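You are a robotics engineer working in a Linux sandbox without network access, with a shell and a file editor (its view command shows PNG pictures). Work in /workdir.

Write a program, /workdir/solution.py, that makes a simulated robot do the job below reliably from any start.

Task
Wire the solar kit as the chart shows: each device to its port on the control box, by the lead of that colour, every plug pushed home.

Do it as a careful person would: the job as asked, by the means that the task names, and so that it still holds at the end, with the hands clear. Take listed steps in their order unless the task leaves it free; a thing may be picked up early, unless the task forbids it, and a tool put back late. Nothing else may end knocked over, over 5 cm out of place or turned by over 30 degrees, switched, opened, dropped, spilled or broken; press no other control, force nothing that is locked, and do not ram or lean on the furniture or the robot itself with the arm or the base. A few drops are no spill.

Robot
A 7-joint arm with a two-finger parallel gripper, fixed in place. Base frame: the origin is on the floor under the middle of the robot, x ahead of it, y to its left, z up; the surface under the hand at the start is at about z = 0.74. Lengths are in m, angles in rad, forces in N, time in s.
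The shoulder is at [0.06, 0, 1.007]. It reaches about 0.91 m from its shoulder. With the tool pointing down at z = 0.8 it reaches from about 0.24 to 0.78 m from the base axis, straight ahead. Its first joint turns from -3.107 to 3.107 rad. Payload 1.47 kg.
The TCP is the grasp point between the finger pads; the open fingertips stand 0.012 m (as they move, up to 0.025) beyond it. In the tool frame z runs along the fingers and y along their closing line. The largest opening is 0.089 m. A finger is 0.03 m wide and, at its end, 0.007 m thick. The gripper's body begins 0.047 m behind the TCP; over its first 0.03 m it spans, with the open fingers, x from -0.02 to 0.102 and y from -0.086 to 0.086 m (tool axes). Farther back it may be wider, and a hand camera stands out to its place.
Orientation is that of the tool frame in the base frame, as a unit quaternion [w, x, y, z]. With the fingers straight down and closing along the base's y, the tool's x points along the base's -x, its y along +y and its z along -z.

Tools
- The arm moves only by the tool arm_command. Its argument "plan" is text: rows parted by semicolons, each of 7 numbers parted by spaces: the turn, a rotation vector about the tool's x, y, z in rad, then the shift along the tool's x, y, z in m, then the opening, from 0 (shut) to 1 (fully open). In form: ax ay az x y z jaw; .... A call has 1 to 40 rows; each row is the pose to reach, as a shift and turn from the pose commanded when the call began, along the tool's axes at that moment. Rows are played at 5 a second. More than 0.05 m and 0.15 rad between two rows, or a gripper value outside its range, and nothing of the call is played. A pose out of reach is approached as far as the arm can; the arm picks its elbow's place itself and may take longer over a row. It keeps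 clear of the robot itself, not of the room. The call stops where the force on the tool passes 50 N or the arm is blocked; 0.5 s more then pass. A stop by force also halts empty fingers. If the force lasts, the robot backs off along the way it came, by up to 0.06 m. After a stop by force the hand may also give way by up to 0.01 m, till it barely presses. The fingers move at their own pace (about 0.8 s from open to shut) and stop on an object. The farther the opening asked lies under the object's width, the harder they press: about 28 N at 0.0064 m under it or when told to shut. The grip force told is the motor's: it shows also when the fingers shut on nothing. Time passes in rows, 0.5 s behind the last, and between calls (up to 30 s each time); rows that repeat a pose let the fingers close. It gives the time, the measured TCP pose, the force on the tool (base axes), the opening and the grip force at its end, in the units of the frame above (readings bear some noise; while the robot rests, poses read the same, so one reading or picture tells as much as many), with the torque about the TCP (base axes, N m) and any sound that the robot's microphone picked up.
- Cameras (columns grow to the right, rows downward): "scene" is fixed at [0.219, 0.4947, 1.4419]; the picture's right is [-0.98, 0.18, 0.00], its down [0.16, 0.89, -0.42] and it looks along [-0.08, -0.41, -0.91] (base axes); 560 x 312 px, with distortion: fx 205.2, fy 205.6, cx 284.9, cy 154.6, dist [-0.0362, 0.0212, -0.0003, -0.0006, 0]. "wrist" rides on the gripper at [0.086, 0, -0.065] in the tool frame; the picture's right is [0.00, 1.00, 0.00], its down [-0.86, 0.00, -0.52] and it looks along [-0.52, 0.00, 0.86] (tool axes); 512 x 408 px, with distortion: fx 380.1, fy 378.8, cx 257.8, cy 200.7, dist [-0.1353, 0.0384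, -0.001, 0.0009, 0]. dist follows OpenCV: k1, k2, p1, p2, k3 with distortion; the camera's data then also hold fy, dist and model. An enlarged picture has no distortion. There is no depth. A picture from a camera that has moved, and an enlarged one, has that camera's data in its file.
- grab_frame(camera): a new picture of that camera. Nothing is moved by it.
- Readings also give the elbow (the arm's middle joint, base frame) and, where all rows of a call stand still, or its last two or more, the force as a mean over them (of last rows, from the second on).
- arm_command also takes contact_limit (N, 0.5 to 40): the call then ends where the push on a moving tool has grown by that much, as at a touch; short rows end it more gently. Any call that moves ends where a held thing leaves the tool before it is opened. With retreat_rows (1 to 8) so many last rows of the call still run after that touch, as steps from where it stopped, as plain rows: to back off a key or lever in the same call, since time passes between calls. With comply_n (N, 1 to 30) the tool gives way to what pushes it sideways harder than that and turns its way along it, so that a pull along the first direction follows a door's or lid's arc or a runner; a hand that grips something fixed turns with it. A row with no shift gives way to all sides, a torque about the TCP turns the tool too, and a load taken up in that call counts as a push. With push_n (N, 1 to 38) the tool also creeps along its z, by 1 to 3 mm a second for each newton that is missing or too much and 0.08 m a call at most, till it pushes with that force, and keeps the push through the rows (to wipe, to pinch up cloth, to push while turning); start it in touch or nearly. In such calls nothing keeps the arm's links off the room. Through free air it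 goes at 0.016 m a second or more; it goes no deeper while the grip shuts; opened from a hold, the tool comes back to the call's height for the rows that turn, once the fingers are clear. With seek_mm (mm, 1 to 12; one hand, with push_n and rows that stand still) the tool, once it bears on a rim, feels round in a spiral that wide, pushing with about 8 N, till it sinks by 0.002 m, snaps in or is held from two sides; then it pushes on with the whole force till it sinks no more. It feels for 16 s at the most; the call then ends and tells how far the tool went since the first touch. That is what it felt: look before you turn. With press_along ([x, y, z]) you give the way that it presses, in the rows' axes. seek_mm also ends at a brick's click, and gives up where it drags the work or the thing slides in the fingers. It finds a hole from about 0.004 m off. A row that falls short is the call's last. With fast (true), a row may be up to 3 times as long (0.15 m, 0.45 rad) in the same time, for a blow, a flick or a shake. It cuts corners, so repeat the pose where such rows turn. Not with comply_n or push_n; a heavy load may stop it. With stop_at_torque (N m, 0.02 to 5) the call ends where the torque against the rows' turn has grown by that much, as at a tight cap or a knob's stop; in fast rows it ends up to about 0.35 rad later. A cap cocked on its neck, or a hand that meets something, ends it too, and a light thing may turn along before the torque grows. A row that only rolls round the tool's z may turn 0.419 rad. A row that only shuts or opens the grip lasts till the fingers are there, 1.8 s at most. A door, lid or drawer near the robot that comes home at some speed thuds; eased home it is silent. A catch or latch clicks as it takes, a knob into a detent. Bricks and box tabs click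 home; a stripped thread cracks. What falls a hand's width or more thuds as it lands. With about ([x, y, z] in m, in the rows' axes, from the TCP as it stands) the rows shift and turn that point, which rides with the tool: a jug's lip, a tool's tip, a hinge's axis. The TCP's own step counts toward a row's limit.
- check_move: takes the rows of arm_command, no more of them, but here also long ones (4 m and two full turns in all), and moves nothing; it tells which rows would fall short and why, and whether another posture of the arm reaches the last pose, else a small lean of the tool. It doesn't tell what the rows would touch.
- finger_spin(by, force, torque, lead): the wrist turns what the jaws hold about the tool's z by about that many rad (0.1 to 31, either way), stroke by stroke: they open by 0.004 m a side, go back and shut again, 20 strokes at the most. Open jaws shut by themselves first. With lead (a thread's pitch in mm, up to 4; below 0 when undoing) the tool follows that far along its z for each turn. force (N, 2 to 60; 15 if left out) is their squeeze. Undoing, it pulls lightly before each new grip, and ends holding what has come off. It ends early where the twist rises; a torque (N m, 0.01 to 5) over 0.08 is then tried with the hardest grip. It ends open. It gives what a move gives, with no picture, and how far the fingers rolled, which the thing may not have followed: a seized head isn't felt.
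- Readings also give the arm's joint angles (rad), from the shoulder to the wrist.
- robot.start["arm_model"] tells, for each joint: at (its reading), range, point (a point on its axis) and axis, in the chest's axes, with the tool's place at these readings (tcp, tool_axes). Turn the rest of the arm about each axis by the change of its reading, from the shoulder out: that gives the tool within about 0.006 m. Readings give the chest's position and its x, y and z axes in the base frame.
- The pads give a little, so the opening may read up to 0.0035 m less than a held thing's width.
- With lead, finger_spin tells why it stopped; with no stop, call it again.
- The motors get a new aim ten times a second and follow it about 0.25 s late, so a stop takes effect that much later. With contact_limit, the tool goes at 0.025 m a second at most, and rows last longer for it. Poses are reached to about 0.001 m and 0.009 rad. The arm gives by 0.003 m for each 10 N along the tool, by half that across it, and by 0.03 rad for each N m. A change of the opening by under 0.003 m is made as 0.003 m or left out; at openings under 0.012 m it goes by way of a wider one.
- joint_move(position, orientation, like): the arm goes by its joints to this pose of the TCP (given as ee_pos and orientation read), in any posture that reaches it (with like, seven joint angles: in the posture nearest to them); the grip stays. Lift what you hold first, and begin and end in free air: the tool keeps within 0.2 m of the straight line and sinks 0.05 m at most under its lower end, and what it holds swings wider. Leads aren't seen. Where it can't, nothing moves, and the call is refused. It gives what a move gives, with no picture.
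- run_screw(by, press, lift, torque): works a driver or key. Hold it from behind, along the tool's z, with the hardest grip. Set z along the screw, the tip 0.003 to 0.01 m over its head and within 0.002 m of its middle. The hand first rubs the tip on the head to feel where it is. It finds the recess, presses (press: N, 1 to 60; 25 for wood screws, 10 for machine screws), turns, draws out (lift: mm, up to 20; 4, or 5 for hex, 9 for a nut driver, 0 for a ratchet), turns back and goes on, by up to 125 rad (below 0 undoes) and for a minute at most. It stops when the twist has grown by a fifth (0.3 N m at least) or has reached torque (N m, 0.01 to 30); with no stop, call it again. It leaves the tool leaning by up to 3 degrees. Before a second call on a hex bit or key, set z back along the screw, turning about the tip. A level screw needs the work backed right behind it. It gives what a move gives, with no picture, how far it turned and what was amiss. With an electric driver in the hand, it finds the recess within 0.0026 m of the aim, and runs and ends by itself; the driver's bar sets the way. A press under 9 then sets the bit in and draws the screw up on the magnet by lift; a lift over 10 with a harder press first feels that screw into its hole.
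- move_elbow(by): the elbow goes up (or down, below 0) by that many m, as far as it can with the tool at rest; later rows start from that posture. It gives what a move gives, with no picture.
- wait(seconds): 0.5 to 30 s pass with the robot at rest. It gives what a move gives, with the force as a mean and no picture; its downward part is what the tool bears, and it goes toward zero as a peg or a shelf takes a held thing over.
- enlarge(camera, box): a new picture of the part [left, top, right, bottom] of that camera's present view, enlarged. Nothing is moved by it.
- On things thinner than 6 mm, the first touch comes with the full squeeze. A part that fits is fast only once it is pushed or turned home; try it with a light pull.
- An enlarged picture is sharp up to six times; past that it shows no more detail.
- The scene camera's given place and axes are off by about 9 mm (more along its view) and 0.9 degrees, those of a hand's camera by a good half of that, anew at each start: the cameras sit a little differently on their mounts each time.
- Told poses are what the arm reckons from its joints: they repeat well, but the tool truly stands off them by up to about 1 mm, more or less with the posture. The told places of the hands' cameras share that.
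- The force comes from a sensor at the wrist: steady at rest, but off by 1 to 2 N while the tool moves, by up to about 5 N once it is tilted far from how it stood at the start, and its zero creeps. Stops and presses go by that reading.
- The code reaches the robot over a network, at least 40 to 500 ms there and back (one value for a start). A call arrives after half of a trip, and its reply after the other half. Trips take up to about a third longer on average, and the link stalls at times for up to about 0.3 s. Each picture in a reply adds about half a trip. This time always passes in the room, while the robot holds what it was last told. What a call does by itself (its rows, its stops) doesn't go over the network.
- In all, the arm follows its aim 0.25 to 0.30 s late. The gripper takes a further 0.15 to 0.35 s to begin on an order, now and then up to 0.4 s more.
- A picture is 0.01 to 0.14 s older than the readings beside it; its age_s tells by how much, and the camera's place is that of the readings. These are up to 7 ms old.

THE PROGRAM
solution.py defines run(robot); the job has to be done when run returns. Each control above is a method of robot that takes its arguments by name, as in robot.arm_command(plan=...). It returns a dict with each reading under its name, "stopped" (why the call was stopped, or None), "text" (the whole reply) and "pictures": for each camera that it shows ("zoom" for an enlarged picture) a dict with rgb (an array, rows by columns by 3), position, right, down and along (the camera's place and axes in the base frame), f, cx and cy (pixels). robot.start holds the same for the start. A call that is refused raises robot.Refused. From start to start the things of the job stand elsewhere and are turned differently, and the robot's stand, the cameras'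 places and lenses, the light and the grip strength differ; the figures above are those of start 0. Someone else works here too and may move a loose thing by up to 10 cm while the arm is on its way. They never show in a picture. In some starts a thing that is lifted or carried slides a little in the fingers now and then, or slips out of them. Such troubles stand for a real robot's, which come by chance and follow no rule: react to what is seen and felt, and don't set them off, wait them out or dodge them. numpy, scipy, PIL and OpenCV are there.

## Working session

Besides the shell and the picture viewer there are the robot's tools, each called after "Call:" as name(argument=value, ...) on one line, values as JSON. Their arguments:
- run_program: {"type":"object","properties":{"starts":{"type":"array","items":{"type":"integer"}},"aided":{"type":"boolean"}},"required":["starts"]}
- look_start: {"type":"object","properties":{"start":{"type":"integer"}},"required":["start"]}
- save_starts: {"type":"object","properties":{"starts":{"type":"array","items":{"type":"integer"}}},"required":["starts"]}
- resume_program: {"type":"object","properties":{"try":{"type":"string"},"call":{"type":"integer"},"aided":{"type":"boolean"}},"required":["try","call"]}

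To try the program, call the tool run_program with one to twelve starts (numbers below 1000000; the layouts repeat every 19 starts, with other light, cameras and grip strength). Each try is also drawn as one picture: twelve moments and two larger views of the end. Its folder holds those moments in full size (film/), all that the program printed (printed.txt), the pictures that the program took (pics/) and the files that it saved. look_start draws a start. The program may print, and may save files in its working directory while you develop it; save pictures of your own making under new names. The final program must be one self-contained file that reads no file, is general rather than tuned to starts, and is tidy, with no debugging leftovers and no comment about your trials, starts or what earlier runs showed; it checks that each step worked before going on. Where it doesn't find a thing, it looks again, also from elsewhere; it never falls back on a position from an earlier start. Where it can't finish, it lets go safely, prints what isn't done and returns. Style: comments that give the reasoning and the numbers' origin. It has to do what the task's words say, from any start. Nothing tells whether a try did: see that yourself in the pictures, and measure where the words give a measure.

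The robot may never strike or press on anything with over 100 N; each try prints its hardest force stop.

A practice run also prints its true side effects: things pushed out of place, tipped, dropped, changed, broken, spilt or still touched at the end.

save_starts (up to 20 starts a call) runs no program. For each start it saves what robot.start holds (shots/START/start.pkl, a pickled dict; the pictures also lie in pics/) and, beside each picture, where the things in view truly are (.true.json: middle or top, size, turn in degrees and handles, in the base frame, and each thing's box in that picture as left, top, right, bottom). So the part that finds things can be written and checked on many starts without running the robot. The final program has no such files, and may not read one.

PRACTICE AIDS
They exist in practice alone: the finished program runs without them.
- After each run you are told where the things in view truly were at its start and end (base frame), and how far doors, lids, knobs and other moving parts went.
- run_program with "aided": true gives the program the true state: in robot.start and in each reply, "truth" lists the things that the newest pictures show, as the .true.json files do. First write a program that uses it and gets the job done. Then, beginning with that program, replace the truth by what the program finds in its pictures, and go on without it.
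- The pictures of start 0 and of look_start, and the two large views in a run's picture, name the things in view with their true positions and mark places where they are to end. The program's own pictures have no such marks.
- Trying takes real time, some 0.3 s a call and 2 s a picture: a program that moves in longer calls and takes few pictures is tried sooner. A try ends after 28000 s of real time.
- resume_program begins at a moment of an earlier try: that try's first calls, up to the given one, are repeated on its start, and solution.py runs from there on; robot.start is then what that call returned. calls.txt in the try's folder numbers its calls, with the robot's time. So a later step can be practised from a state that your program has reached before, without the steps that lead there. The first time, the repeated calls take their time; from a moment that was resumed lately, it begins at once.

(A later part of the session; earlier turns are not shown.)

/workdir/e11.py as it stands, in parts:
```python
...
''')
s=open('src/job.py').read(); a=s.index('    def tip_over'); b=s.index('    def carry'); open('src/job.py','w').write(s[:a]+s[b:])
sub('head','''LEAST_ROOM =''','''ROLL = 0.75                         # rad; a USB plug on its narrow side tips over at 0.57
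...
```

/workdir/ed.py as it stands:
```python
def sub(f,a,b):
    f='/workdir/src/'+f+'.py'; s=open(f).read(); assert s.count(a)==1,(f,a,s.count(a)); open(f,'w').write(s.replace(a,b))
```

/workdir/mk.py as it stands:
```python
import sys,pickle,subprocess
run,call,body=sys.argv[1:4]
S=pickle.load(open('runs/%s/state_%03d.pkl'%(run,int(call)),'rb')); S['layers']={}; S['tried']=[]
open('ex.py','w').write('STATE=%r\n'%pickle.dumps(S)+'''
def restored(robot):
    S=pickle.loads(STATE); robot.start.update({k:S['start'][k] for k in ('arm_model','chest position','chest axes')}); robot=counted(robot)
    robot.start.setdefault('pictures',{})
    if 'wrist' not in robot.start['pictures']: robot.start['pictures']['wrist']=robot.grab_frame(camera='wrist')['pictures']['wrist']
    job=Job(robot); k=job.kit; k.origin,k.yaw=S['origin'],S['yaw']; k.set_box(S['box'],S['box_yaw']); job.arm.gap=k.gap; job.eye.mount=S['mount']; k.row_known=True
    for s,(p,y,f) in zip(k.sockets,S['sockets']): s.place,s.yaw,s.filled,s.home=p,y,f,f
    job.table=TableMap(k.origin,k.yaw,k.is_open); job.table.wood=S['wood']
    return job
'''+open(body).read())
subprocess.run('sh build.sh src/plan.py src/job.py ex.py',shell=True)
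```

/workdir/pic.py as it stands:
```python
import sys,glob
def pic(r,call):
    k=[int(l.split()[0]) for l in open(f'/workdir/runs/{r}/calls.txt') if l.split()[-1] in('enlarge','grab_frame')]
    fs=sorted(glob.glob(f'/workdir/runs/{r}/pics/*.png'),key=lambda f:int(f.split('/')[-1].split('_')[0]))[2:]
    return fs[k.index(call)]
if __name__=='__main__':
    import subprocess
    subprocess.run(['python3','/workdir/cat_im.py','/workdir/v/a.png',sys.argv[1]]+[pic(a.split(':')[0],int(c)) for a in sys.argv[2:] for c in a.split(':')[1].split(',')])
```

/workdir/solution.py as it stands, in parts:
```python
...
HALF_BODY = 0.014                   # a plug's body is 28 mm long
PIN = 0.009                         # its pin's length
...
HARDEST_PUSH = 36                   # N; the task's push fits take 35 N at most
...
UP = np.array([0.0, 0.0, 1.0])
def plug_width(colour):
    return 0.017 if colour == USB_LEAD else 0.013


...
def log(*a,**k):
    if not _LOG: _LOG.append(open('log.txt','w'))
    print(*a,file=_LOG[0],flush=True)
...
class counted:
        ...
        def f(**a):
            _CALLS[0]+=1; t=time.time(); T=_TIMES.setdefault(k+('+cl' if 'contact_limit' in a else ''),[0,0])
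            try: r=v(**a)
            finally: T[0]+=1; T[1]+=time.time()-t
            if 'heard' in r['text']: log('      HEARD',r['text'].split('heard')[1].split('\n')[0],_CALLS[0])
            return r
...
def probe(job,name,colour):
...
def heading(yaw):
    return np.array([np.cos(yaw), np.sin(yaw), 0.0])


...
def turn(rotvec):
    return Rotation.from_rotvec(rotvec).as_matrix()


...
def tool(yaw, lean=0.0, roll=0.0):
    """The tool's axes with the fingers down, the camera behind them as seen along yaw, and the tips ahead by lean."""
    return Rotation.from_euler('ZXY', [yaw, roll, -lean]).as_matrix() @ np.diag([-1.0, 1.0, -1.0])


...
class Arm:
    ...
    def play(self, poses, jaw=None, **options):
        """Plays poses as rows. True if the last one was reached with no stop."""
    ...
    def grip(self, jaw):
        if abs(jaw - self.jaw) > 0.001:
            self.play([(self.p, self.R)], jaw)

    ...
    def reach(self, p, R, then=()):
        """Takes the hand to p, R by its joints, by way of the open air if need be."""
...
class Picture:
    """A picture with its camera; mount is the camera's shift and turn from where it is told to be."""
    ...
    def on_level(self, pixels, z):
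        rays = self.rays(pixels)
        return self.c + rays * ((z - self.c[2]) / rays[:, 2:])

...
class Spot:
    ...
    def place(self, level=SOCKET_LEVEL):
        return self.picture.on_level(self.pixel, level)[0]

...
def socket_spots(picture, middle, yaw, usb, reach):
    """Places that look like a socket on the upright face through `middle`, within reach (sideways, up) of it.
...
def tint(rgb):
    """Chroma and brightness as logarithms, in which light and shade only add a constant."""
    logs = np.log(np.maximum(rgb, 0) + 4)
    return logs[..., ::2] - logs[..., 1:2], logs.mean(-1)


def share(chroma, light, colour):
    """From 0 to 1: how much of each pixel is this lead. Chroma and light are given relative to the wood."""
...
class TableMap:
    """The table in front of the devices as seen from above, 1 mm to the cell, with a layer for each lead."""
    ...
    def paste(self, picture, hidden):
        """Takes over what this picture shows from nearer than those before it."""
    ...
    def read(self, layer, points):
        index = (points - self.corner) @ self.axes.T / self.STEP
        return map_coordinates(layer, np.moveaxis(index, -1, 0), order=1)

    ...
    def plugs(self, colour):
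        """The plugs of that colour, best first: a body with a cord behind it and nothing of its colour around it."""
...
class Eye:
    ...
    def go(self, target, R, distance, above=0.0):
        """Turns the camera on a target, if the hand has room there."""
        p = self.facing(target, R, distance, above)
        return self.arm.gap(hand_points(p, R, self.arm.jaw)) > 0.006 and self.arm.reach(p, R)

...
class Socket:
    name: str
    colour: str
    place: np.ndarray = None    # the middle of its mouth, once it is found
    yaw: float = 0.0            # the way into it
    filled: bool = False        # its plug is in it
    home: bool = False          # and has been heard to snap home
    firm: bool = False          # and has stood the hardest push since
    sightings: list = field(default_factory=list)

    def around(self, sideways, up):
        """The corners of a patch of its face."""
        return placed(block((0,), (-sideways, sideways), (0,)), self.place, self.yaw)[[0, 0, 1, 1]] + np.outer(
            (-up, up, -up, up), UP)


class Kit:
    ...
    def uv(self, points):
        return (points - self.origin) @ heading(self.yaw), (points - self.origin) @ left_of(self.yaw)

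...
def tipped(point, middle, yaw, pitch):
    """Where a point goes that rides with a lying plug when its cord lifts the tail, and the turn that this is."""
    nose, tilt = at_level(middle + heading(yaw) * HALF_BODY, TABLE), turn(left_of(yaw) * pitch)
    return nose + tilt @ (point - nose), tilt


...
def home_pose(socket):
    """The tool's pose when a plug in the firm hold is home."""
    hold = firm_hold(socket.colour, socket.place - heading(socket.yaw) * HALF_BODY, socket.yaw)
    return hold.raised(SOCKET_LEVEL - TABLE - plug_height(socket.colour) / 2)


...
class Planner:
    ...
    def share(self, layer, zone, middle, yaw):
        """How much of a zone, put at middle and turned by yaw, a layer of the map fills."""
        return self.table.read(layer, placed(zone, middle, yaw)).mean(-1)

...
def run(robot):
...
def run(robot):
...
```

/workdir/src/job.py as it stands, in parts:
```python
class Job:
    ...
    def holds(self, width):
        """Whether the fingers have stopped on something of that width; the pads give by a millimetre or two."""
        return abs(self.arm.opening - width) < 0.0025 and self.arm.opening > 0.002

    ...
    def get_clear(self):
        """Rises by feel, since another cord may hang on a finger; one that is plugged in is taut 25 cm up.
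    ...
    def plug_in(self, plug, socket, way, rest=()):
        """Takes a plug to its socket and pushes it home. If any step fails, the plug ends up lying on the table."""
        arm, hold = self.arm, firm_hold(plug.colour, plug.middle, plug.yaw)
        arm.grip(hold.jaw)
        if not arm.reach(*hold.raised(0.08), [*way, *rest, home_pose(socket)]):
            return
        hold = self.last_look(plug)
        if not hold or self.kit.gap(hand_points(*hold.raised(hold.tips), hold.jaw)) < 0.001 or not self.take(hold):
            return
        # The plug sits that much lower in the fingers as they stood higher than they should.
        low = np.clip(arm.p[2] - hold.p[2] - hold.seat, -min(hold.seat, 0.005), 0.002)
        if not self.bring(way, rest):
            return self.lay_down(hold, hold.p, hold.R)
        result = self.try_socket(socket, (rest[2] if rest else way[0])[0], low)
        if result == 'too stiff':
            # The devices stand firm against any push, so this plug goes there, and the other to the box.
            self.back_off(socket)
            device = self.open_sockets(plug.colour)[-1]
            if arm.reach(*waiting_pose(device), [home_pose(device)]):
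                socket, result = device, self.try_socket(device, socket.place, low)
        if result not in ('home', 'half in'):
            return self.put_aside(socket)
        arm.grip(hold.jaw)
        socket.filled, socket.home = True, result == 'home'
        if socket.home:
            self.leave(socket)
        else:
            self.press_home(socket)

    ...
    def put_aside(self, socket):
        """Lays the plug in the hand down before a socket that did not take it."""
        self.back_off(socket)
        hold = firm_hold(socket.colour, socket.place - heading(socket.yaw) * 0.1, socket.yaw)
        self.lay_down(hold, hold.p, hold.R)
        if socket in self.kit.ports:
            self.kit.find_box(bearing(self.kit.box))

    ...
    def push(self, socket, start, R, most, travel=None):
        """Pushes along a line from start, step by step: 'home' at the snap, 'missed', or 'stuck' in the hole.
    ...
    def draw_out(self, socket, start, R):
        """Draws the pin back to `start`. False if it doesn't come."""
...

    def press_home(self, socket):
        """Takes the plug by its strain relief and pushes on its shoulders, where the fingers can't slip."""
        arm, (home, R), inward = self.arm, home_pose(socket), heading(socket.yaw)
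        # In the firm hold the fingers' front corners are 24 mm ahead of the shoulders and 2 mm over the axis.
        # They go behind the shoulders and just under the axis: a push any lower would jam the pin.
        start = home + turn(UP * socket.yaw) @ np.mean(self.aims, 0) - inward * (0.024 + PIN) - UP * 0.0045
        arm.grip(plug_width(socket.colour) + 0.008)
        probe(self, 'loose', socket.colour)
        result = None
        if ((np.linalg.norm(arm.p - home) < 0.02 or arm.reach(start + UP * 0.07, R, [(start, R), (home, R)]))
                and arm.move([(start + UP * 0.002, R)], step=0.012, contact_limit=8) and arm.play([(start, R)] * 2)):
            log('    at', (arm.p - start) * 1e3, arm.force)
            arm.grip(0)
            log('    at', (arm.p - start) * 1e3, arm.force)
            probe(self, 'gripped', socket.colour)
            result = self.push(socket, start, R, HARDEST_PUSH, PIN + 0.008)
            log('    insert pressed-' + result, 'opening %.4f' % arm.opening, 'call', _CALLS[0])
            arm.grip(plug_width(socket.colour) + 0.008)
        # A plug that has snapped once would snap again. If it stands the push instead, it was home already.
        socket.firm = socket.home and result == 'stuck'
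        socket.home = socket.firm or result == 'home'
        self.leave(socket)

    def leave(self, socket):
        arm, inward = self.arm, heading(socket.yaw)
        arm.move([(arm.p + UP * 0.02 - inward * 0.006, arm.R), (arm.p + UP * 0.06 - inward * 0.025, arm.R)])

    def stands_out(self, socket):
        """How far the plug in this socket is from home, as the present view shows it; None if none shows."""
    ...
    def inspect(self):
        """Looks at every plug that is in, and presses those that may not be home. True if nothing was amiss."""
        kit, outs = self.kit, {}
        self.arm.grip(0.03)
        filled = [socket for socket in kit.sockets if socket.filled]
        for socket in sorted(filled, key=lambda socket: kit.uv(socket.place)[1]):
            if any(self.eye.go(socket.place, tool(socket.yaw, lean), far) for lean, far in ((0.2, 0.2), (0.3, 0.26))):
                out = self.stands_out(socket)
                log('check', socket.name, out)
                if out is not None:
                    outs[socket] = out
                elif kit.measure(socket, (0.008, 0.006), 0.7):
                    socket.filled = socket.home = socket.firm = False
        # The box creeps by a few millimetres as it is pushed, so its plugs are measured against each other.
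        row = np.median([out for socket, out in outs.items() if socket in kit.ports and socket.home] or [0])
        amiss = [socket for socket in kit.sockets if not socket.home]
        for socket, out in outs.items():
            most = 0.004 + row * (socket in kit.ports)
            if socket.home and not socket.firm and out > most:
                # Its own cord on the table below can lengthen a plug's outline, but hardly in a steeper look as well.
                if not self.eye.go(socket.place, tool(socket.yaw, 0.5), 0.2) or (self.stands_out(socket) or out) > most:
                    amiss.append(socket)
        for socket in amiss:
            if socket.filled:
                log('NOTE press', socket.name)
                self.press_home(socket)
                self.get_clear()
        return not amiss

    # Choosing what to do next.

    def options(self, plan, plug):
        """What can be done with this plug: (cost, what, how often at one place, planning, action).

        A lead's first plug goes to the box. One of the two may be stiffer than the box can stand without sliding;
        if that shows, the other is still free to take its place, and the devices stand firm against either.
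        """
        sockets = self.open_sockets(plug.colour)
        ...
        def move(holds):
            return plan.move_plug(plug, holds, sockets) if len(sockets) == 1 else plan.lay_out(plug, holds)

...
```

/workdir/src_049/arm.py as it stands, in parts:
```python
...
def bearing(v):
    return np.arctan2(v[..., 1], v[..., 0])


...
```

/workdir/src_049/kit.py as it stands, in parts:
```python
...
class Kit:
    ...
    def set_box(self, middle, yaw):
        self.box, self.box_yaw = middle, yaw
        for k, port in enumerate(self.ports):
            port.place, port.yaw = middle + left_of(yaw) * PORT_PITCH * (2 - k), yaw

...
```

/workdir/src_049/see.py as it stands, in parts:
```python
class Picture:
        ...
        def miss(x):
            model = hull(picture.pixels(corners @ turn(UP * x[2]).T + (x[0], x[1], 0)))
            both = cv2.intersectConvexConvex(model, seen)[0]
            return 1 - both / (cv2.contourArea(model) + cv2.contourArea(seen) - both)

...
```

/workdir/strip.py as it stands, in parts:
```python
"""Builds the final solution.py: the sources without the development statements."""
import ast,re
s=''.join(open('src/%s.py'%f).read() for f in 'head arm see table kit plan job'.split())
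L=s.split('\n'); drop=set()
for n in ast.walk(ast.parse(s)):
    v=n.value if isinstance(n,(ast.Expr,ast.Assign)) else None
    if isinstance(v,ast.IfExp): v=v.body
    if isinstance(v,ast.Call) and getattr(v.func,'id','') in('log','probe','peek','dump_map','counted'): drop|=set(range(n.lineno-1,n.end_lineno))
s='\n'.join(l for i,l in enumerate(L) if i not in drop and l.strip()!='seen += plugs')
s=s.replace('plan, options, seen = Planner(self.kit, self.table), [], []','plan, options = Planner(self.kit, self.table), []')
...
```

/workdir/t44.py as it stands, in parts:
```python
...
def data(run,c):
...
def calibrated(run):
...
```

```bash
cd /workdir && python3 - <<'EOF'
from ed import sub
sub('see','''    # Between the fingers or under the hand, a white plug''','''    chroma = chroma - wood[:2]
    if colour == 'yellow':
        # The camera clips its red and green on top of a yellow plug, which leaves as little as a third of the tint.
        chroma *= 1 + 1.5 * np.clip((picture.rgb[..., :2].mean(-1, keepdims=True) - 205) / 35, 0, 1)
    # Between the fingers or under the hand, a white plug''')
sub('see',"seen = share(chroma - wood[:2], light - wood[2] + (0.9","seen = share(chroma, light - wood[2] + (0.9")
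EOF
python3 strip.py && cat > t46.py <<'EOF'
import glob,sys,numpy as np,cv2
from multiprocessing import Pool
from t44 import *
import solution as N
def one(run):
    out=[]
    try: k,eye,E,G=calibrated(run)
    except Exception as e: return out
    for c in E[8:]:
        g3=[g for g in G if g<c][-3:]
        if c-g3[-1]>6: continue
        P=Picture(data(run,c),eye.mount); mid=P.rgb[170:260,236:276].reshape(-1,3).astype(float)
        if np.mean((mid[:,0]>mid[:,2]*1.75)&(mid[:,1]>mid[:,0]*0.7))<0.5: continue
        M=TableMap(k.origin,k.yaw,lambda p:k.uv(p)[0]<0.03)
        for g in g3:
            Q=Picture(data(run,g),eye.mount); M.paste(Q,np.zeros((Q.height,Q.width),np.uint8))
        mid=P.on_level([[P.width/2,P.height/2]],0.7465)[0]; pl=M.plugs('yellow')
        if not pl: continue
        plug=min(pl,key=lambda p:np.linalg.norm(p.middle-mid))
        if np.linalg.norm(plug.middle-mid)>0.015: continue
        lying=lambda x:(plug.middle+(x[0],x[1],0),plug.yaw+x[2],x[3])
        def pose(x):
            middle,tilt=tipped(lying(x)[0],*lying(x)); return middle,tilt@turn(UP*lying(x)[1])
        r=[f(P,'yellow',M.wood,pose,(0,0,0,0.3),(0.006,0.006,0.2,0.12)) for f in (fit_plug,N.fit_plug)]
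        out.append('%s %d old p %.2f mm %.2f new p %.2f mm %.2f d %.1f'%(run[:3]+run[9:],c,r[0][0][3],r[0][1],r[1][0][3],r[1][1],np.linalg.norm(r[0][0][:2]-r[1][0][:2])*1e3))
    return out
if __name__=='__main__':
    runs=[r.split('/')[1] for r in sorted(glob.glob('runs/039_*')+glob.glob('runs/04[145689]_*'))]
    R=sum(Pool(4).map(one,runs),[]); print(len(R)); print('\n'.join(r for r in R if float(r.split()[6])>0.07 or float(r.split()[11])>0.07 or abs(float(r.split()[9]))>0.05))
EOF
nproc; time python3 t46.py
```

```text
1771 lines; longest 120 0
2
78
03930 451 old p 0.05 mm 0.23 new p 0.01 mm 0.03 d 0.9
03932 370 old p 0.04 mm 0.12 new p 0.02 mm 0.04 d 0.5
03933 371 old p 0.04 mm 0.18 new p 0.00 mm 0.06 d 0.9
03934 359 old p 0.05 mm 0.18 new p 0.03 mm 0.06 d 0.5
04137 146 old p -0.01 mm 0.09 new p -0.03 mm 0.04 d 0.4
04142 429 old p 0.02 mm 0.10 new p -0.00 mm 0.05 d 0.4
04159 339 old p 0.09 mm 0.28 new p 0.03 mm 0.06 d 1.4
04680 418 old p 0.03 mm 0.18 new p 0.00 mm 0.04 d 0.7
04681 447 old p 0.23 mm 0.04 new p 0.23 mm 0.04 d 0.0
04687 240 old p 0.02 mm 0.08 new p 0.01 mm 0.04 d 0.2
04697 866 old p 0.03 mm 0.20 new p -0.01 mm 0.05 d 0.8
048192 215 old p 0.03 mm 0.08 new p 0.03 mm 0.05 d 0.1
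049268 236 old p 0.08 mm 0.23 new p 0.05 mm 0.07 d 0.8
04992 336 old p 0.05 mm 0.22 new p 0.02 mm 0.19 d 0.7
04995 395 old p 0.02 mm 0.10 new p 0.00 mm 0.03 d 0.4
04996 246 old p 0.32 mm 0.45 new p 0.05 mm 0.21 d 6.5
real	1m38.158s
user	3m4.184s
sys	0m6.231s
```

```bash
cd /workdir && python3 - <<'EOF'
from ed import sub
sub('kit','''    home: bool = False          # and has been heard to snap home
    firm: bool = False          # and has stood the hardest push since
''','''    snapped: bool = False       # it has been heard to snap
    home: bool = False          # and nothing has put that in doubt since
    firm: bool = False          # it has stood the hardest push after the snap
''')
sub('job','''        socket.filled, socket.home = True, result == 'home'
''','''        socket.filled = True
        socket.home = socket.snapped = result == 'home'
''')
s=open('src/job.py').read()
a=s.index('    def press_home'); b=s.index('    def leave')
s=s[:a]+'''    def straddle(self, socket, p):
        """Brings the open fingers down astride a plug that is in its socket. True if they got to p."""
        arm, (home, R) = self.arm, home_pose(socket)
        arm.grip(plug_width(socket.colour) + 0.008)
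        return ((np.linalg.norm(arm.p - home) < 0.02 or arm.reach(p + UP * 0.07, R, [(p, R), (home, R)]))
                and arm.move([(p + UP * 0.002, R)], step=0.012, contact_limit=8) and arm.play([(p, R)] * 2))

    def press_home(self, socket):
        """Takes the plug by its strain relief and pushes on its shoulders, where the fingers can't slip."""
        arm, (home, R), jaw = self.arm, home_pose(socket), plug_width(socket.colour) + 0.008
        # In the firm hold the fingers' front corners are 24 mm ahead of the shoulders and 2 mm over the axis.
        # They go behind the shoulders and just under the axis: a push any lower would jam the pin.
        start = home + turn(UP * socket.yaw) @ (np.mean(self.aims, 0) - (0.024 + PIN, 0, 0.0045))
        probe(self, 'loose', socket.colour)
        result = None
        if self.straddle(socket, start):
            # A plug that is barely in droops, and the fingers shut above it. They feel lower, and lift it to the line.
            for droop in (0, 0.003, 0.006, 0.009):
                if droop:
                    arm.grip(jaw)
                    arm.play([(start - UP * droop, R)] * 2)
                arm.grip(0)
                log('    at', (arm.p - start) * 1e3, arm.force, arm.opening)
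                if arm.opening > 0.003:
                    probe(self, 'gripped', socket.colour)
                    result = self.push(socket, start, R, HARDEST_PUSH, PIN + 0.008)
                    log('    insert pressed-' + result, 'opening %.4f' % arm.opening, 'call', _CALLS[0])
                    break
            arm.grip(jaw)
        # A plug that has snapped once would snap again. If it stands the push instead, it was home already.
        socket.firm = socket.snapped and result == 'stuck'
        socket.home = socket.firm or result == 'home'
        socket.snapped |= socket.home
        self.leave(socket)

    def take_out(self, socket):
        """Draws out a plug that won't go home and lays it on the table, so that it can be taken anew."""
        arm, (home, R), inward = self.arm, home_pose(socket), heading(socket.yaw)
        p = home - (inward + UP) * 0.005        # about as far as such a plug stands out and droops
        if self.straddle(socket, p):
            arm.grip(0)
            log('    opening %.4f' % arm.opening)
            if self.holds(plug_width(socket.colour)) and self.draw_out(socket, p - inward * PIN, R):
                socket.filled = False
                return self.put_aside(socket)
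            arm.grip(plug_width(socket.colour) + 0.008)
        self.leave(socket)

'''+s[b:]
open('src/job.py','w').write(s)
sub('job','''                    socket.filled = socket.home = socket.firm = False
''','''                    socket.filled = socket.snapped = socket.home = socket.firm = False
''')
s=open('src/job.py').read()
a=s.index('        amiss = [socket for socket in kit.sockets if not socket.home]'); b=s.index('    # Choosing what')
s=s[:a]+'''        proud = []
        for socket, out in outs.items():
            most = 0.004 + row * (socket in kit.ports)
            if not socket.firm and out > most:
                # Its own cord on the table below can lengthen a plug's outline, but hardly in a steeper look as well.
                if not self.eye.go(socket.place, tool(socket.yaw, 0.5), 0.2) or (self.stands_out(socket) or out) > most:
                    proud.append(socket)
        amiss = [socket for socket in kit.sockets if socket in proud or not socket.home]
        for socket in amiss:
            if socket.filled:
                log('NOTE press', socket.name)
                self.press_home(socket)
                if socket in proud and not socket.snapped:
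                    self.take_out(socket)
                self.get_clear()
        return not amiss

'''+s[b:]
open('src/job.py','w').write(s)
EOF
cat > t47.py <<'EOF'
# stands_out of the solar panel's plug, offline
from t44 import *
import solution as N
run='049_start96'; k,eye,E,G=calibrated(run)
M=TableMap(k.origin,k.yaw,lambda p:k.uv(p)[0]<0.0)
for g in G[-3:]:
    Q=Picture(data(run,g),eye.mount); M.paste(Q,np.zeros((Q.height,Q.width),np.uint8))
yaw=0.0
P=Picture(data(run,253),eye.mount); place=np.array([0.554,0.42,0.775]); sp=socket_spots(P,place,yaw,False,(0.014,0.01))[0]; place=sp.place(); print(place)
for c in (486,518,550,582,614,646):
    P=Picture(data(run,c),eye.mount); middle=place-heading(yaw)*HALF_BODY; axes=turn(UP*yaw)
    print(c,[f(P,'yellow',M.wood,lambda x:(middle+axes@(-x[0],x[1],0),axes),(0,0),(0.005,0.003),rear_only=True) for f in (fit_plug,N.fit_plug)])
EOF
python3 strip.py && python3 t47.py
```

```text
1801 lines; longest 120 0
[0.55377563 0.41837478 0.775     ]
486 [(array([0.00711665, 0.00122231]), np.float64(0.23700415914979273)), (array([0.00712508, 0.00123028]), np.float64(0.14725473387718802))]
518 [(array([0.00720326, 0.00145385]), np.float64(0.2229777584032341)), (array([0.00720306, 0.00145819]), np.float64(0.03648224978890588))]
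550 [(array([0.00718974, 0.00121528]), np.float64(0.21981464204262302)), (array([0.0071917 , 0.00122141]), np.float64(0.030513331403546288))]
582 [(array([0.00701358, 0.00063522]), np.float64(0.21782290604190316)), (array([0.00701986, 0.00064234]), np.float64(0.0740528920173646))]
614 [(array([0.00687464, 0.00079783]), np.float64(0.20453271101558124)), (array([0.00688646, 0.00079799]), np.float64(0.027618522178588588))]
646 [(array([0.00696762, 0.00062184]), np.float64(0.20095008547441112)), (array([0.00697432, 0.00062407]), np.float64(0.0251967642698886))]
```

```bash
cd /workdir && cat > e20.py <<'EOF'
def run(robot):
    job=restored(robot); arm=job.arm; arm.jaw=0; k=job.kit; s=k.devices[0]
    k.origin,k.yaw=np.array([0.554,0.123,0.775]),0.0; k.set_box(np.array([0.5508,0.1231,0.775]),0.087)
    for d in k.devices: d.place=None
    s.yaw=0.0; s.place=np.array([0.554,0.419,0.775]); s.filled=True
    log('start',arm.p,bearing(-arm.R[:,0]),home_pose(s)[0],'opening',arm.opening)
    probe(job,'held','yellow')
    arm.grip(0.021)
    MODE='press'
    if MODE=='press': job.press_home(s)
    else:
        job.leave(s); job.get_clear(); job.take_out(s); job.get_clear()
    log('end',s.filled,s.snapped,s.home)
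    probe(job,'end','yellow')
EOF
python3 mk.py 048_start116 28 e20.py
```

```text
(no output)
```

Call:
resume_program(try="049_start96", call=277, aided=true)

```text
start 96: the program ran to its end; ended at 700 s after 27 calls; force stops 0; side effects: none; picture: runs/051_start96/film.png
truly, at the start (base frame, m): yellow lead middle [0.474, 0.184, 0.742]; yellow plug middle [0.387, 0.075, 0.746], turned 151.0 degrees; yellow plug middle [0.426, 0.053, 0.746], turned 151.0 degrees; red lead middle [0.383, -0.136, 0.743]; red plug middle [0.296, -0.029, 0.746], turned 37.0 degrees; red plug middle [0.332, -0.006, 0.746], turned 30.0 degrees; blue lead middle [0.331, 0.355, 0.742]; blue plug middle [0.295, 0.22, 0.746], turned 174.0 degrees; blue plug middle [0.34, 0.216, 0.746], turned 174.0 degrees; green lead middle [0.523, 0.344, 0.761]; green plug middle [0.46, 0.228, 0.746], turned 152.0 degrees; green plug middle [0.502, 0.209, 0.746], turned 154.0 degrees; white lead middle [0.445, -0.18, 0.743]; white plug middle [0.479, -0.045, 0.745], turned -24.0 degrees; white plug middle [0.52, -0.064, 0.745], turned -23.0 degrees; control box middle [0.605, 0.129, 0.793], turned -85.0 degrees
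truly, at the end (base frame, m): yellow lead middle [0.416, 0.308, 0.754]; yellow plug middle [0.53, 0.199, 0.776], turned -85.0 degrees; yellow plug middle [0.539, 0.42, 0.776], turned 91.0 degrees; red lead middle [0.422, -0.095, 0.742]; red plug middle [0.295, -0.035, 0.746], turned 65.0 degrees; red plug middle [0.314, -0.014, 0.747], turned 70.0 degrees; blue lead middle [0.33, 0.355, 0.742]; blue plug middle [0.295, 0.22, 0.746], turned 174.0 degrees; blue plug middle [0.339, 0.215, 0.747], turned 178.0 degrees; green lead middle [0.462, -0.043, 0.77]; green plug middle [0.54, 0.085, 0.776], turned 92.0 degrees; green plug middle [0.54, -0.149, 0.777], turned 89.0 degrees; white lead middle [0.44, -0.112, 0.766]; white plug middle [0.543, 0.046, 0.776], turned -81.0 degrees; white plug middle [0.54, -0.279, 0.775], turned 88.0 degrees; red tape gun middle [0.438, 0.699, 0.769], turned 2.0 degrees
```

```bash
cd /workdir && cat runs/051_start96/log.txt; sed -i "s/MODE='press'/MODE='out'/" e20.py; python3 mk.py 048_start116 28 e20.py
```

```text
start [0.5271 0.4211 0.7901] -0.036663642514114275 [0.528  0.419  0.7968] opening 0.0129
    PROBE held [-2.1  0.2  3.7] yaw 5 tilt 102 z [0.758, 0.785]
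    PROBE loose [-2.1  0.2  3.6] yaw 5 tilt 102 z [0.759, 0.785]
    at [ 0.2     1.     -0.0162] [ 0.3 -0.1  0.3] 0.0
    at [ 0.      0.1    -3.1162] [0.2 0.6 0.6] 0.003
    at [ 0.      0.6    -5.6162] [0.  0.6 1.2] 0.0037
    PROBE gripped [29.   0.5  5.9] yaw 6 tilt 102 z [0.759, 0.785]
       [-0.5 -1.  -1. ] [0. 0. 0.] [0. 0.]
       [-0.2  1.8 -0.1] [-1.7 -0.5  0.2] [0. 0.]
       [ 0.3  0.5 -0.8] [-3.5 -0.1  0.4] [0. 0.]
       [ 0.6 -0.  -0.5] [-4.9  0.1  0. ] [0. 0.]
       [0.9 0.8 0.2] [-6.5 -0.1 -0.1] [0. 0.]
       [ 1.7  1.  -0.8] [-8.7 -0.5  0.4] [0. 0.]
       [ 1.9  0.1 -0.5] [-9.9 -0.4 -0.2] [0. 0.]
       [ 4.1 -0.5  0.8] [-11.2   0.    0.7] [0.05 0.  ]
      HEARD : snap 23
       [5.4 0.2 0.2] [-11.3  -0.4   1. ] [0.05 0.  ]
    insert pressed-home opening 0.0033 call 24
end True True True
    PROBE end [ 48.4   4.7 -58.8] yaw 1 tilt 91 z [0.767, 0.784]
```

Call:
resume_program(try="049_start96", call=277, aided=true)

```text
start 96: the program ran to its end; ended at 724 s after 19 calls; force stops 0; side effects: none; picture: runs/052_start96/film.png
truly, at the start (base frame, m): yellow lead middle [0.474, 0.184, 0.742]; yellow plug middle [0.387, 0.075, 0.746], turned 151.0 degrees; yellow plug middle [0.426, 0.053, 0.746], turned 151.0 degrees; red lead middle [0.383, -0.136, 0.743]; red plug middle [0.296, -0.029, 0.746], turned 37.0 degrees; red plug middle [0.332, -0.006, 0.746], turned 30.0 degrees; blue lead middle [0.331, 0.355, 0.742]; blue plug middle [0.295, 0.22, 0.746], turned 174.0 degrees; blue plug middle [0.34, 0.216, 0.746], turned 174.0 degrees; green lead middle [0.523, 0.344, 0.761]; green plug middle [0.46, 0.228, 0.746], turned 152.0 degrees; green plug middle [0.502, 0.209, 0.746], turned 154.0 degrees;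 white lead middle [0.445, -0.18, 0.743]; white plug middle [0.479, -0.045, 0.745], turned -24.0 degrees; white plug middle [0.52, -0.064, 0.745], turned -23.0 degrees; control box middle [0.605, 0.129, 0.793], turned -85.0 degrees
truly, at the end (base frame, m): yellow lead middle [0.39, 0.279, 0.749]; yellow plug middle [0.53, 0.199, 0.776], turned -85.0 degrees; yellow plug middle [0.462, 0.451, 0.747], turned -35.0 degrees; red lead middle [0.422, -0.095, 0.742]; red plug middle [0.295, -0.035, 0.746], turned 65.0 degrees; red plug middle [0.314, -0.014, 0.747], turned 70.0 degrees; blue lead middle [0.325, 0.353, 0.742]; blue plug middle [0.295, 0.22, 0.747], turned 174.0 degrees; blue plug middle [0.339, 0.212, 0.747], turned -177.0 degrees; green lead middle [0.462, -0.043, 0.77]; green plug middle [0.54, 0.085, 0.776], turned 92.0 degrees; green plug middle [0.54, -0.149, 0.777], turned 89.0 degrees; white lead middle [0.44, -0.112, 0.766]; white plug middle [0.543, 0.046, 0.776], turned -81.0 degrees; white plug middle [0.54, -0.279, 0.775], turned 88.0 degrees
```

```bash
cd /workdir && cat runs/052_start96/log.txt; grep -h "^    opening" runs/04*/log.txt | awk '$2<0.008{print $2}' | sort | uniq -c | tr '\n' ' '; grep -h -B12 "pressed-" runs/04[48]*/log.txt | grep "pressed-\|  at " | head -20
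```

```text
start [0.5271 0.4211 0.7901] -0.036663642514114275 [0.528  0.419  0.7968] opening 0.0129
    PROBE held [-2.1  0.2  3.7] yaw 5 tilt 102 z [0.758, 0.785]
    opening 0.0129
end False False False
    PROBE end [ 195.9 -113.9 -301.3] yaw 5 tilt 90 z [0.769, 0.783]
      2 0.0024       1 0.0025       1 0.0026       2 0.0027       9 0.0028       9 0.0029       1 0.0031       8 0.0032       2 0.0035       6 0.0036     insert pressed-stuck opening 0.0048 call 489
    insert pressed-stuck opening 0.0044 call 543
    insert pressed-stuck opening 0.0080 call 604
    insert pressed-stuck opening 0.0076 call 683
```

```bash
cd /workdir && python3 - <<'EOF'
from ed import sub
s=open('src/job.py').read()
a=s.index("        probe(self, 'loose', socket.colour)"); b=s.index("        # A plug that has snapped once would snap again.")
s=s[:a]+'''        probe(self, 'loose', socket.colour)
        result = None
        if self.straddle(socket, start + UP * 0.002):
            # A plug that is barely in droops, and the fingers shut above it. They feel lower, and lift it to the line.
            for droop in (0, 0.004, 0.008):
                arm.play([(start - UP * droop, R)] * 2)
                arm.grip(0)
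                probe(self, 'gripped', socket.colour)
                result = self.push(socket, start, R, HARDEST_PUSH, PIN + 0.008)
                log('    insert pressed-' + result, 'opening %.4f' % arm.opening, 'call', _CALLS[0])
                arm.grip(plug_width(socket.colour) + 0.008)
                if result != 'missed':
                    break
'''+s[b:]
open('src/job.py','w').write(s)
sub('job',"        arm, (home, R), jaw = self.arm, home_pose(socket), plug_width(socket.colour) + 0.008\n","        arm, (home, R) = self.arm, home_pose(socket)\n")
sub('job',"and arm.move([(p + UP * 0.002, R)], step=0.012, contact_limit=8) and arm.play([(p, R)] * 2))","and arm.move([(p, R)], step=0.012, contact_limit=8))")
EOF
sed -i "s/MODE='out'/MODE='press'/" e20.py; python3 mk.py 048_start116 28 e20.py
```

```text
(no output)
```

Call:
resume_program(try="049_start96", call=277, aided=true)

```text
start 96: the program ran to its end; ended at 704 s after 31 calls; force stops 0; side effects: none; picture: runs/053_start96/film.png
truly, at the start (base frame, m): yellow lead middle [0.474, 0.184, 0.742]; yellow plug middle [0.387, 0.075, 0.746], turned 151.0 degrees; yellow plug middle [0.426, 0.053, 0.746], turned 151.0 degrees; red lead middle [0.383, -0.136, 0.743]; red plug middle [0.296, -0.029, 0.746], turned 37.0 degrees; red plug middle [0.332, -0.006, 0.746], turned 30.0 degrees; blue lead middle [0.331, 0.355, 0.742]; blue plug middle [0.295, 0.22, 0.746], turned 174.0 degrees; blue plug middle [0.34, 0.216, 0.746], turned 174.0 degrees; green lead middle [0.523, 0.344, 0.761]; green plug middle [0.46, 0.228, 0.746], turned 152.0 degrees; green plug middle [0.502, 0.209, 0.746], turned 154.0 degrees; white lead middle [0.445, -0.18, 0.743]; white plug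 middle [0.479, -0.045, 0.745], turned -24.0 degrees; white plug middle [0.52, -0.064, 0.745], turned -23.0 degrees; control box middle [0.605, 0.129, 0.793], turned -85.0 degrees
truly, at the end (base frame, m): yellow lead middle [0.422, 0.31, 0.752]; yellow plug middle [0.53, 0.199, 0.776], turned -85.0 degrees; yellow plug middle [0.537, 0.42, 0.772], turned 94.0 degrees; red lead middle [0.422, -0.095, 0.742]; red plug middle [0.295, -0.035, 0.746], turned 65.0 degrees; red plug middle [0.314, -0.014, 0.747], turned 70.0 degrees; blue lead middle [0.33, 0.355, 0.742]; blue plug middle [0.295, 0.22, 0.746], turned 174.0 degrees; blue plug middle [0.339, 0.215, 0.747], turned 178.0 degrees; green lead middle [0.462, -0.043, 0.77]; green plug middle [0.54, 0.085, 0.776], turned 92.0 degrees; green plug middle [0.54, -0.149, 0.777], turned 89.0 degrees; white lead middle [0.44, -0.112, 0.766]; white plug middle [0.543, 0.046, 0.776], turned -81.0 degrees; white plug middle [0.54, -0.279, 0.775], turned 88.0 degrees; red tape gun middle [0.438, 0.699, 0.769], turned 2.0 degrees
```

```bash
cd /workdir && cat runs/053_start96/log.txt
```

```text
start [0.5271 0.4211 0.7901] -0.036663642514114275 [0.528  0.419  0.7968] opening 0.0129
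    PROBE held [-2.1  0.2  3.7] yaw 5 tilt 102 z [0.758, 0.785]
    PROBE loose [-2.1  0.2  3.6] yaw 5 tilt 102 z [0.759, 0.785]
    PROBE gripped [  23.1 -219.7    3.3] yaw 5 tilt 89 z [0.769, 0.783]
       [-0.3  0.1 -0.2] [0. 0. 0.] [0. 0.]
    insert pressed-missed opening 0.0000 call 10
    PROBE gripped [30.3  0.8  4.4] yaw 4 tilt 101 z [0.759, 0.785]
       [-0.4 -0.  -0.6] [0. 0. 0.] [0. 0.]
       [ 0.3 -0.3 -0.2] [-1.5 -0.2 -0.2] [0. 0.]
       [ 0.5  0.7 -0.5] [-3.3 -0.2  0.3] [0. 0.]
       [ 1.   0.  -1.1] [-5.4 -0.4  0.2] [0. 0.]
       [1.7 1.8 0.5] [-6.8 -0.5  0.6] [0. 0.]
       [ 3.3 -0.7  0.7] [-7.4 -0.7  2. ] [0. 0.]
       [5.4 1.5 2. ] [-7.9 -0.5  4.5] [0. 0.]
       [ 7.9 -0.1  2. ] [-7.5 -0.8  5.7] [0. 0.]
       [11.4 -1.1  0.5] [-6.1 -1.6  6.6] [0. 0.]
       [13.3 -0.6 -0. ] [-5.7 -1.8  6.7] [0. 0.]
       [15.6  0.3 -0.1] [-5.7 -1.7  5.6] [0. 0.]
       [16.8  0.3  0.1] [-5.7 -1.2  5.7] [0. 0.]
       [18.1  0.9 -0.2] [-6.4 -0.2  5.4] [0. 0.]
    insert pressed-stuck opening 0.0033 call 28
end True False False
    PROBE end [ 36.1   4.2 -59.1] yaw 4 tilt 102 z [0.759, 0.785]
```

```bash
cd /workdir && python3 - <<'EOF'
from ed import sub
sub('job',"for droop in (0, 0.004, 0.008):","for droop in (0, 0.007, 0.01):")
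sub('job',"""        return 'home' if arm.snaps > snaps else 'stuck' if inside and arm.opening > 0.002 else 'missed'
""","""        stuck = (loaded if travel else inside) and arm.opening > 0.002
        return 'home' if arm.snaps > snaps else 'stuck' if stuck else 'missed'
""")
sub('job',"With `travel`, the pin is known to be in the hole, and to be home within that distance.","With `travel`, the pin is in the hole already and home within that distance; only the fingers can miss.")
EOF
python3 mk.py 048_start116 28 e20.py
```

```text
(no output)
```

Call:
resume_program(try="049_start96", call=277, aided=true)

```text
start 96: the program ran to its end; ended at 701 s after 28 calls; force stops 0; side effects: none; picture: runs/054_start96/film.png
truly, at the start (base frame, m): yellow lead middle [0.474, 0.184, 0.742]; yellow plug middle [0.387, 0.075, 0.746], turned 151.0 degrees; yellow plug middle [0.426, 0.053, 0.746], turned 151.0 degrees; red lead middle [0.383, -0.136, 0.743]; red plug middle [0.296, -0.029, 0.746], turned 37.0 degrees; red plug middle [0.332, -0.006, 0.746], turned 30.0 degrees; blue lead middle [0.331, 0.355, 0.742]; blue plug middle [0.295, 0.22, 0.746], turned 174.0 degrees; blue plug middle [0.34, 0.216, 0.746], turned 174.0 degrees; green lead middle [0.523, 0.344, 0.761]; green plug middle [0.46, 0.228, 0.746], turned 152.0 degrees; green plug middle [0.502, 0.209, 0.746], turned 154.0 degrees; white lead middle [0.445, -0.18, 0.743]; white plug middle [0.479, -0.045, 0.745], turned -24.0 degrees; white plug middle [0.52, -0.064, 0.745], turned -23.0 degrees; control box middle [0.605, 0.129, 0.793], turned -85.0 degrees
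truly, at the end (base frame, m): yellow lead middle [0.416, 0.308, 0.754]; yellow plug middle [0.53, 0.199, 0.776], turned -85.0 degrees; yellow plug middle [0.54, 0.419, 0.775], turned 93.0 degrees; red lead middle [0.422, -0.095, 0.742]; red plug middle [0.295, -0.035, 0.746], turned 65.0 degrees; red plug middle [0.314, -0.014, 0.747], turned 70.0 degrees; blue lead middle [0.33, 0.355, 0.742]; blue plug middle [0.295, 0.22, 0.746], turned 174.0 degrees; blue plug middle [0.339, 0.215, 0.747], turned 178.0 degrees; green lead middle [0.462, -0.043, 0.77]; green plug middle [0.54, 0.085, 0.776], turned 92.0 degrees; green plug middle [0.54, -0.149, 0.777], turned 89.0 degrees; white lead middle [0.44, -0.112, 0.766]; white plug middle [0.543, 0.046, 0.776], turned -81.0 degrees; white plug middle [0.54, -0.279, 0.775], turned 88.0 degrees; red tape gun middle [0.438, 0.699, 0.769], turned 2.0 degrees
```

```bash
cd /workdir && cat runs/054_start96/log.txt; python3 strip.py; python3 -c "import solution"; sed -n '/def straddle/,/def leave/p;/def inspect/,/# Choosing/p' solution.py
```

```text
start [0.5271 0.4211 0.7901] -0.036663642514114275 [0.528  0.419  0.7968] opening 0.0129
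    PROBE held [-2.1  0.2  3.7] yaw 5 tilt 102 z [0.758, 0.785]
    PROBE loose [-2.1  0.2  3.6] yaw 5 tilt 102 z [0.759, 0.785]
    PROBE gripped [  22.  -221.1    4.4] yaw 5 tilt 89 z [0.769, 0.783]
       [ 0.3 -0.   0.1] [0. 0. 0.] [0. 0.]
    insert pressed-missed opening 0.0000 call 10
    PROBE gripped [30.8  1.   6.7] yaw 5 tilt 102 z [0.758, 0.785]
       [-0.9 -1.5 -1.9] [0. 0. 0.] [0. 0.]
       [-0.3  0.7 -0.6] [-2.3 -0.2 -0.5] [0. 0.]
       [-0.4  0.7 -0.6] [-3.   0.1 -0.7] [0. 0.]
       [ 0.4 -0.  -0.2] [-5.3  0.3 -0.5] [0. 0.]
       [ 0.6  0.5 -0.2] [-6.7  0.  -0.4] [0. 0.]
       [ 1.3  0.2 -0.8] [-9.1  0.2 -0.2] [0. 0.]
       [ 2.2  1.8 -0. ] [-10.2   0.1   0. ] [0. 0.]
       [3.  0.9 0.6] [-11.4   1.2   0.6] [0. 0.]
       [3.4 0.1 0.2] [-13.4   0.7   2. ] [0. 0.]
      HEARD : snap 24
       [ 5.4 -0.2 -0.1] [-14.1   0.3   1.7] [0.05 0.  ]
    insert pressed-home opening 0.0033 call 25
end True True True
    PROBE end [ 47.9   3.4 -61.4] yaw 4 tilt 92 z [0.767, 0.784]
1800 lines; longest 120 0
    def straddle(self, socket, p):
        """Brings the open fingers down astride a plug that is in its socket. True if they got to p."""
        arm, (home, R) = self.arm, home_pose(socket)
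        arm.grip(plug_width(socket.colour) + 0.008)
        return ((np.linalg.norm(arm.p - home) < 0.02 or arm.reach(p + UP * 0.07, R, [(p, R), (home, R)]))
                and arm.move([(p, R)], step=0.012, contact_limit=8))

    def press_home(self, socket):
        """Takes the plug by its strain relief and pushes on its shoulders, where the fingers can't slip."""
        arm, (home, R) = self.arm, home_pose(socket)
        # In the firm hold the fingers' front corners are 24 mm ahead of the shoulders and 2 mm over the axis.
        # They go behind the shoulders and just under the axis: a push any lower would jam the pin.
        start = home + turn(UP * socket.yaw) @ (np.mean(self.aims, 0) - (0.024 + PIN, 0, 0.0045))
        result = None
        if self.straddle(socket, start + UP * 0.002):
            # A plug that is barely in droops, and the fingers shut above it. They feel lower, and lift it to the line.
            for droop in (0, 0.007, 0.01):
                arm.play([(start - UP * droop, R)] * 2)
                arm.grip(0)
                result = self.push(socket, start, R, HARDEST_PUSH, PIN + 0.008)
                arm.grip(plug_width(socket.colour) + 0.008)
                if result != 'missed':
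                    break
        # A plug that has snapped once would snap again. If it stands the push instead, it was home already.
        socket.firm = socket.snapped and result == 'stuck'
        socket.home = socket.firm or result == 'home'
        socket.snapped |= socket.home
        self.leave(socket)

    def take_out(self, socket):
        """Draws out a plug that won't go home and lays it on the table, so that it can be taken anew."""
        arm, (home, R), inward = self.arm, home_pose(socket), heading(socket.yaw)
        p = home - (inward + UP) * 0.005        # about as far as such a plug stands out and droops
        if self.straddle(socket, p):
            arm.grip(0)
            if self.holds(plug_width(socket.colour)) and self.draw_out(socket, p - inward * PIN, R):
                socket.filled = False
                return self.put_aside(socket)
            arm.grip(plug_width(socket.colour) + 0.008)
        self.leave(socket)

    def leave(self, socket):
    def inspect(self):
        """Looks at every plug that is in, and presses those that may not be home. True if nothing was amiss."""
        kit, outs = self.kit, {}
        self.arm.grip(0.03)
        filled = [socket for socket in kit.sockets if socket.filled]
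        for socket in sorted(filled, key=lambda socket: kit.uv(socket.place)[1]):
            if any(self.eye.go(socket.place, tool(socket.yaw, lean), far) for lean, far in ((0.2, 0.2), (0.3, 0.26))):
                out = self.stands_out(socket)
                if out is not None:
                    outs[socket] = out
                elif kit.measure(socket, (0.008, 0.006), 0.7):
                    socket.filled = socket.snapped = socket.home = socket.firm = False
        # The box creeps by a few millimetres as it is pushed, so its plugs are measured against each other.
        row = np.median([out for socket, out in outs.items() if socket in kit.ports and socket.home] or [0])
        proud = []
        for socket, out in outs.items():
            most = 0.004 + row * (socket in kit.ports)
            if not socket.firm and out > most:
                # Its own cord on the table below can lengthen a plug's outline, but hardly in a steeper look as well.
                if not self.eye.go(socket.place, tool(socket.yaw, 0.5), 0.2) or (self.stands_out(socket) or out) > most:
                    proud.append(socket)
        amiss = [socket for socket in kit.sockets if socket in proud or not socket.home]
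        for socket in amiss:
            if socket.filled:
                self.press_home(socket)
                if socket in proud and not socket.snapped:
                    self.take_out(socket)
                self.get_clear()
        return not amiss

    # Choosing what to do next.
```

```bash
cd /workdir && cp solution.py solution_055.py && cp -r src src_055
```

```text
(no output)
```

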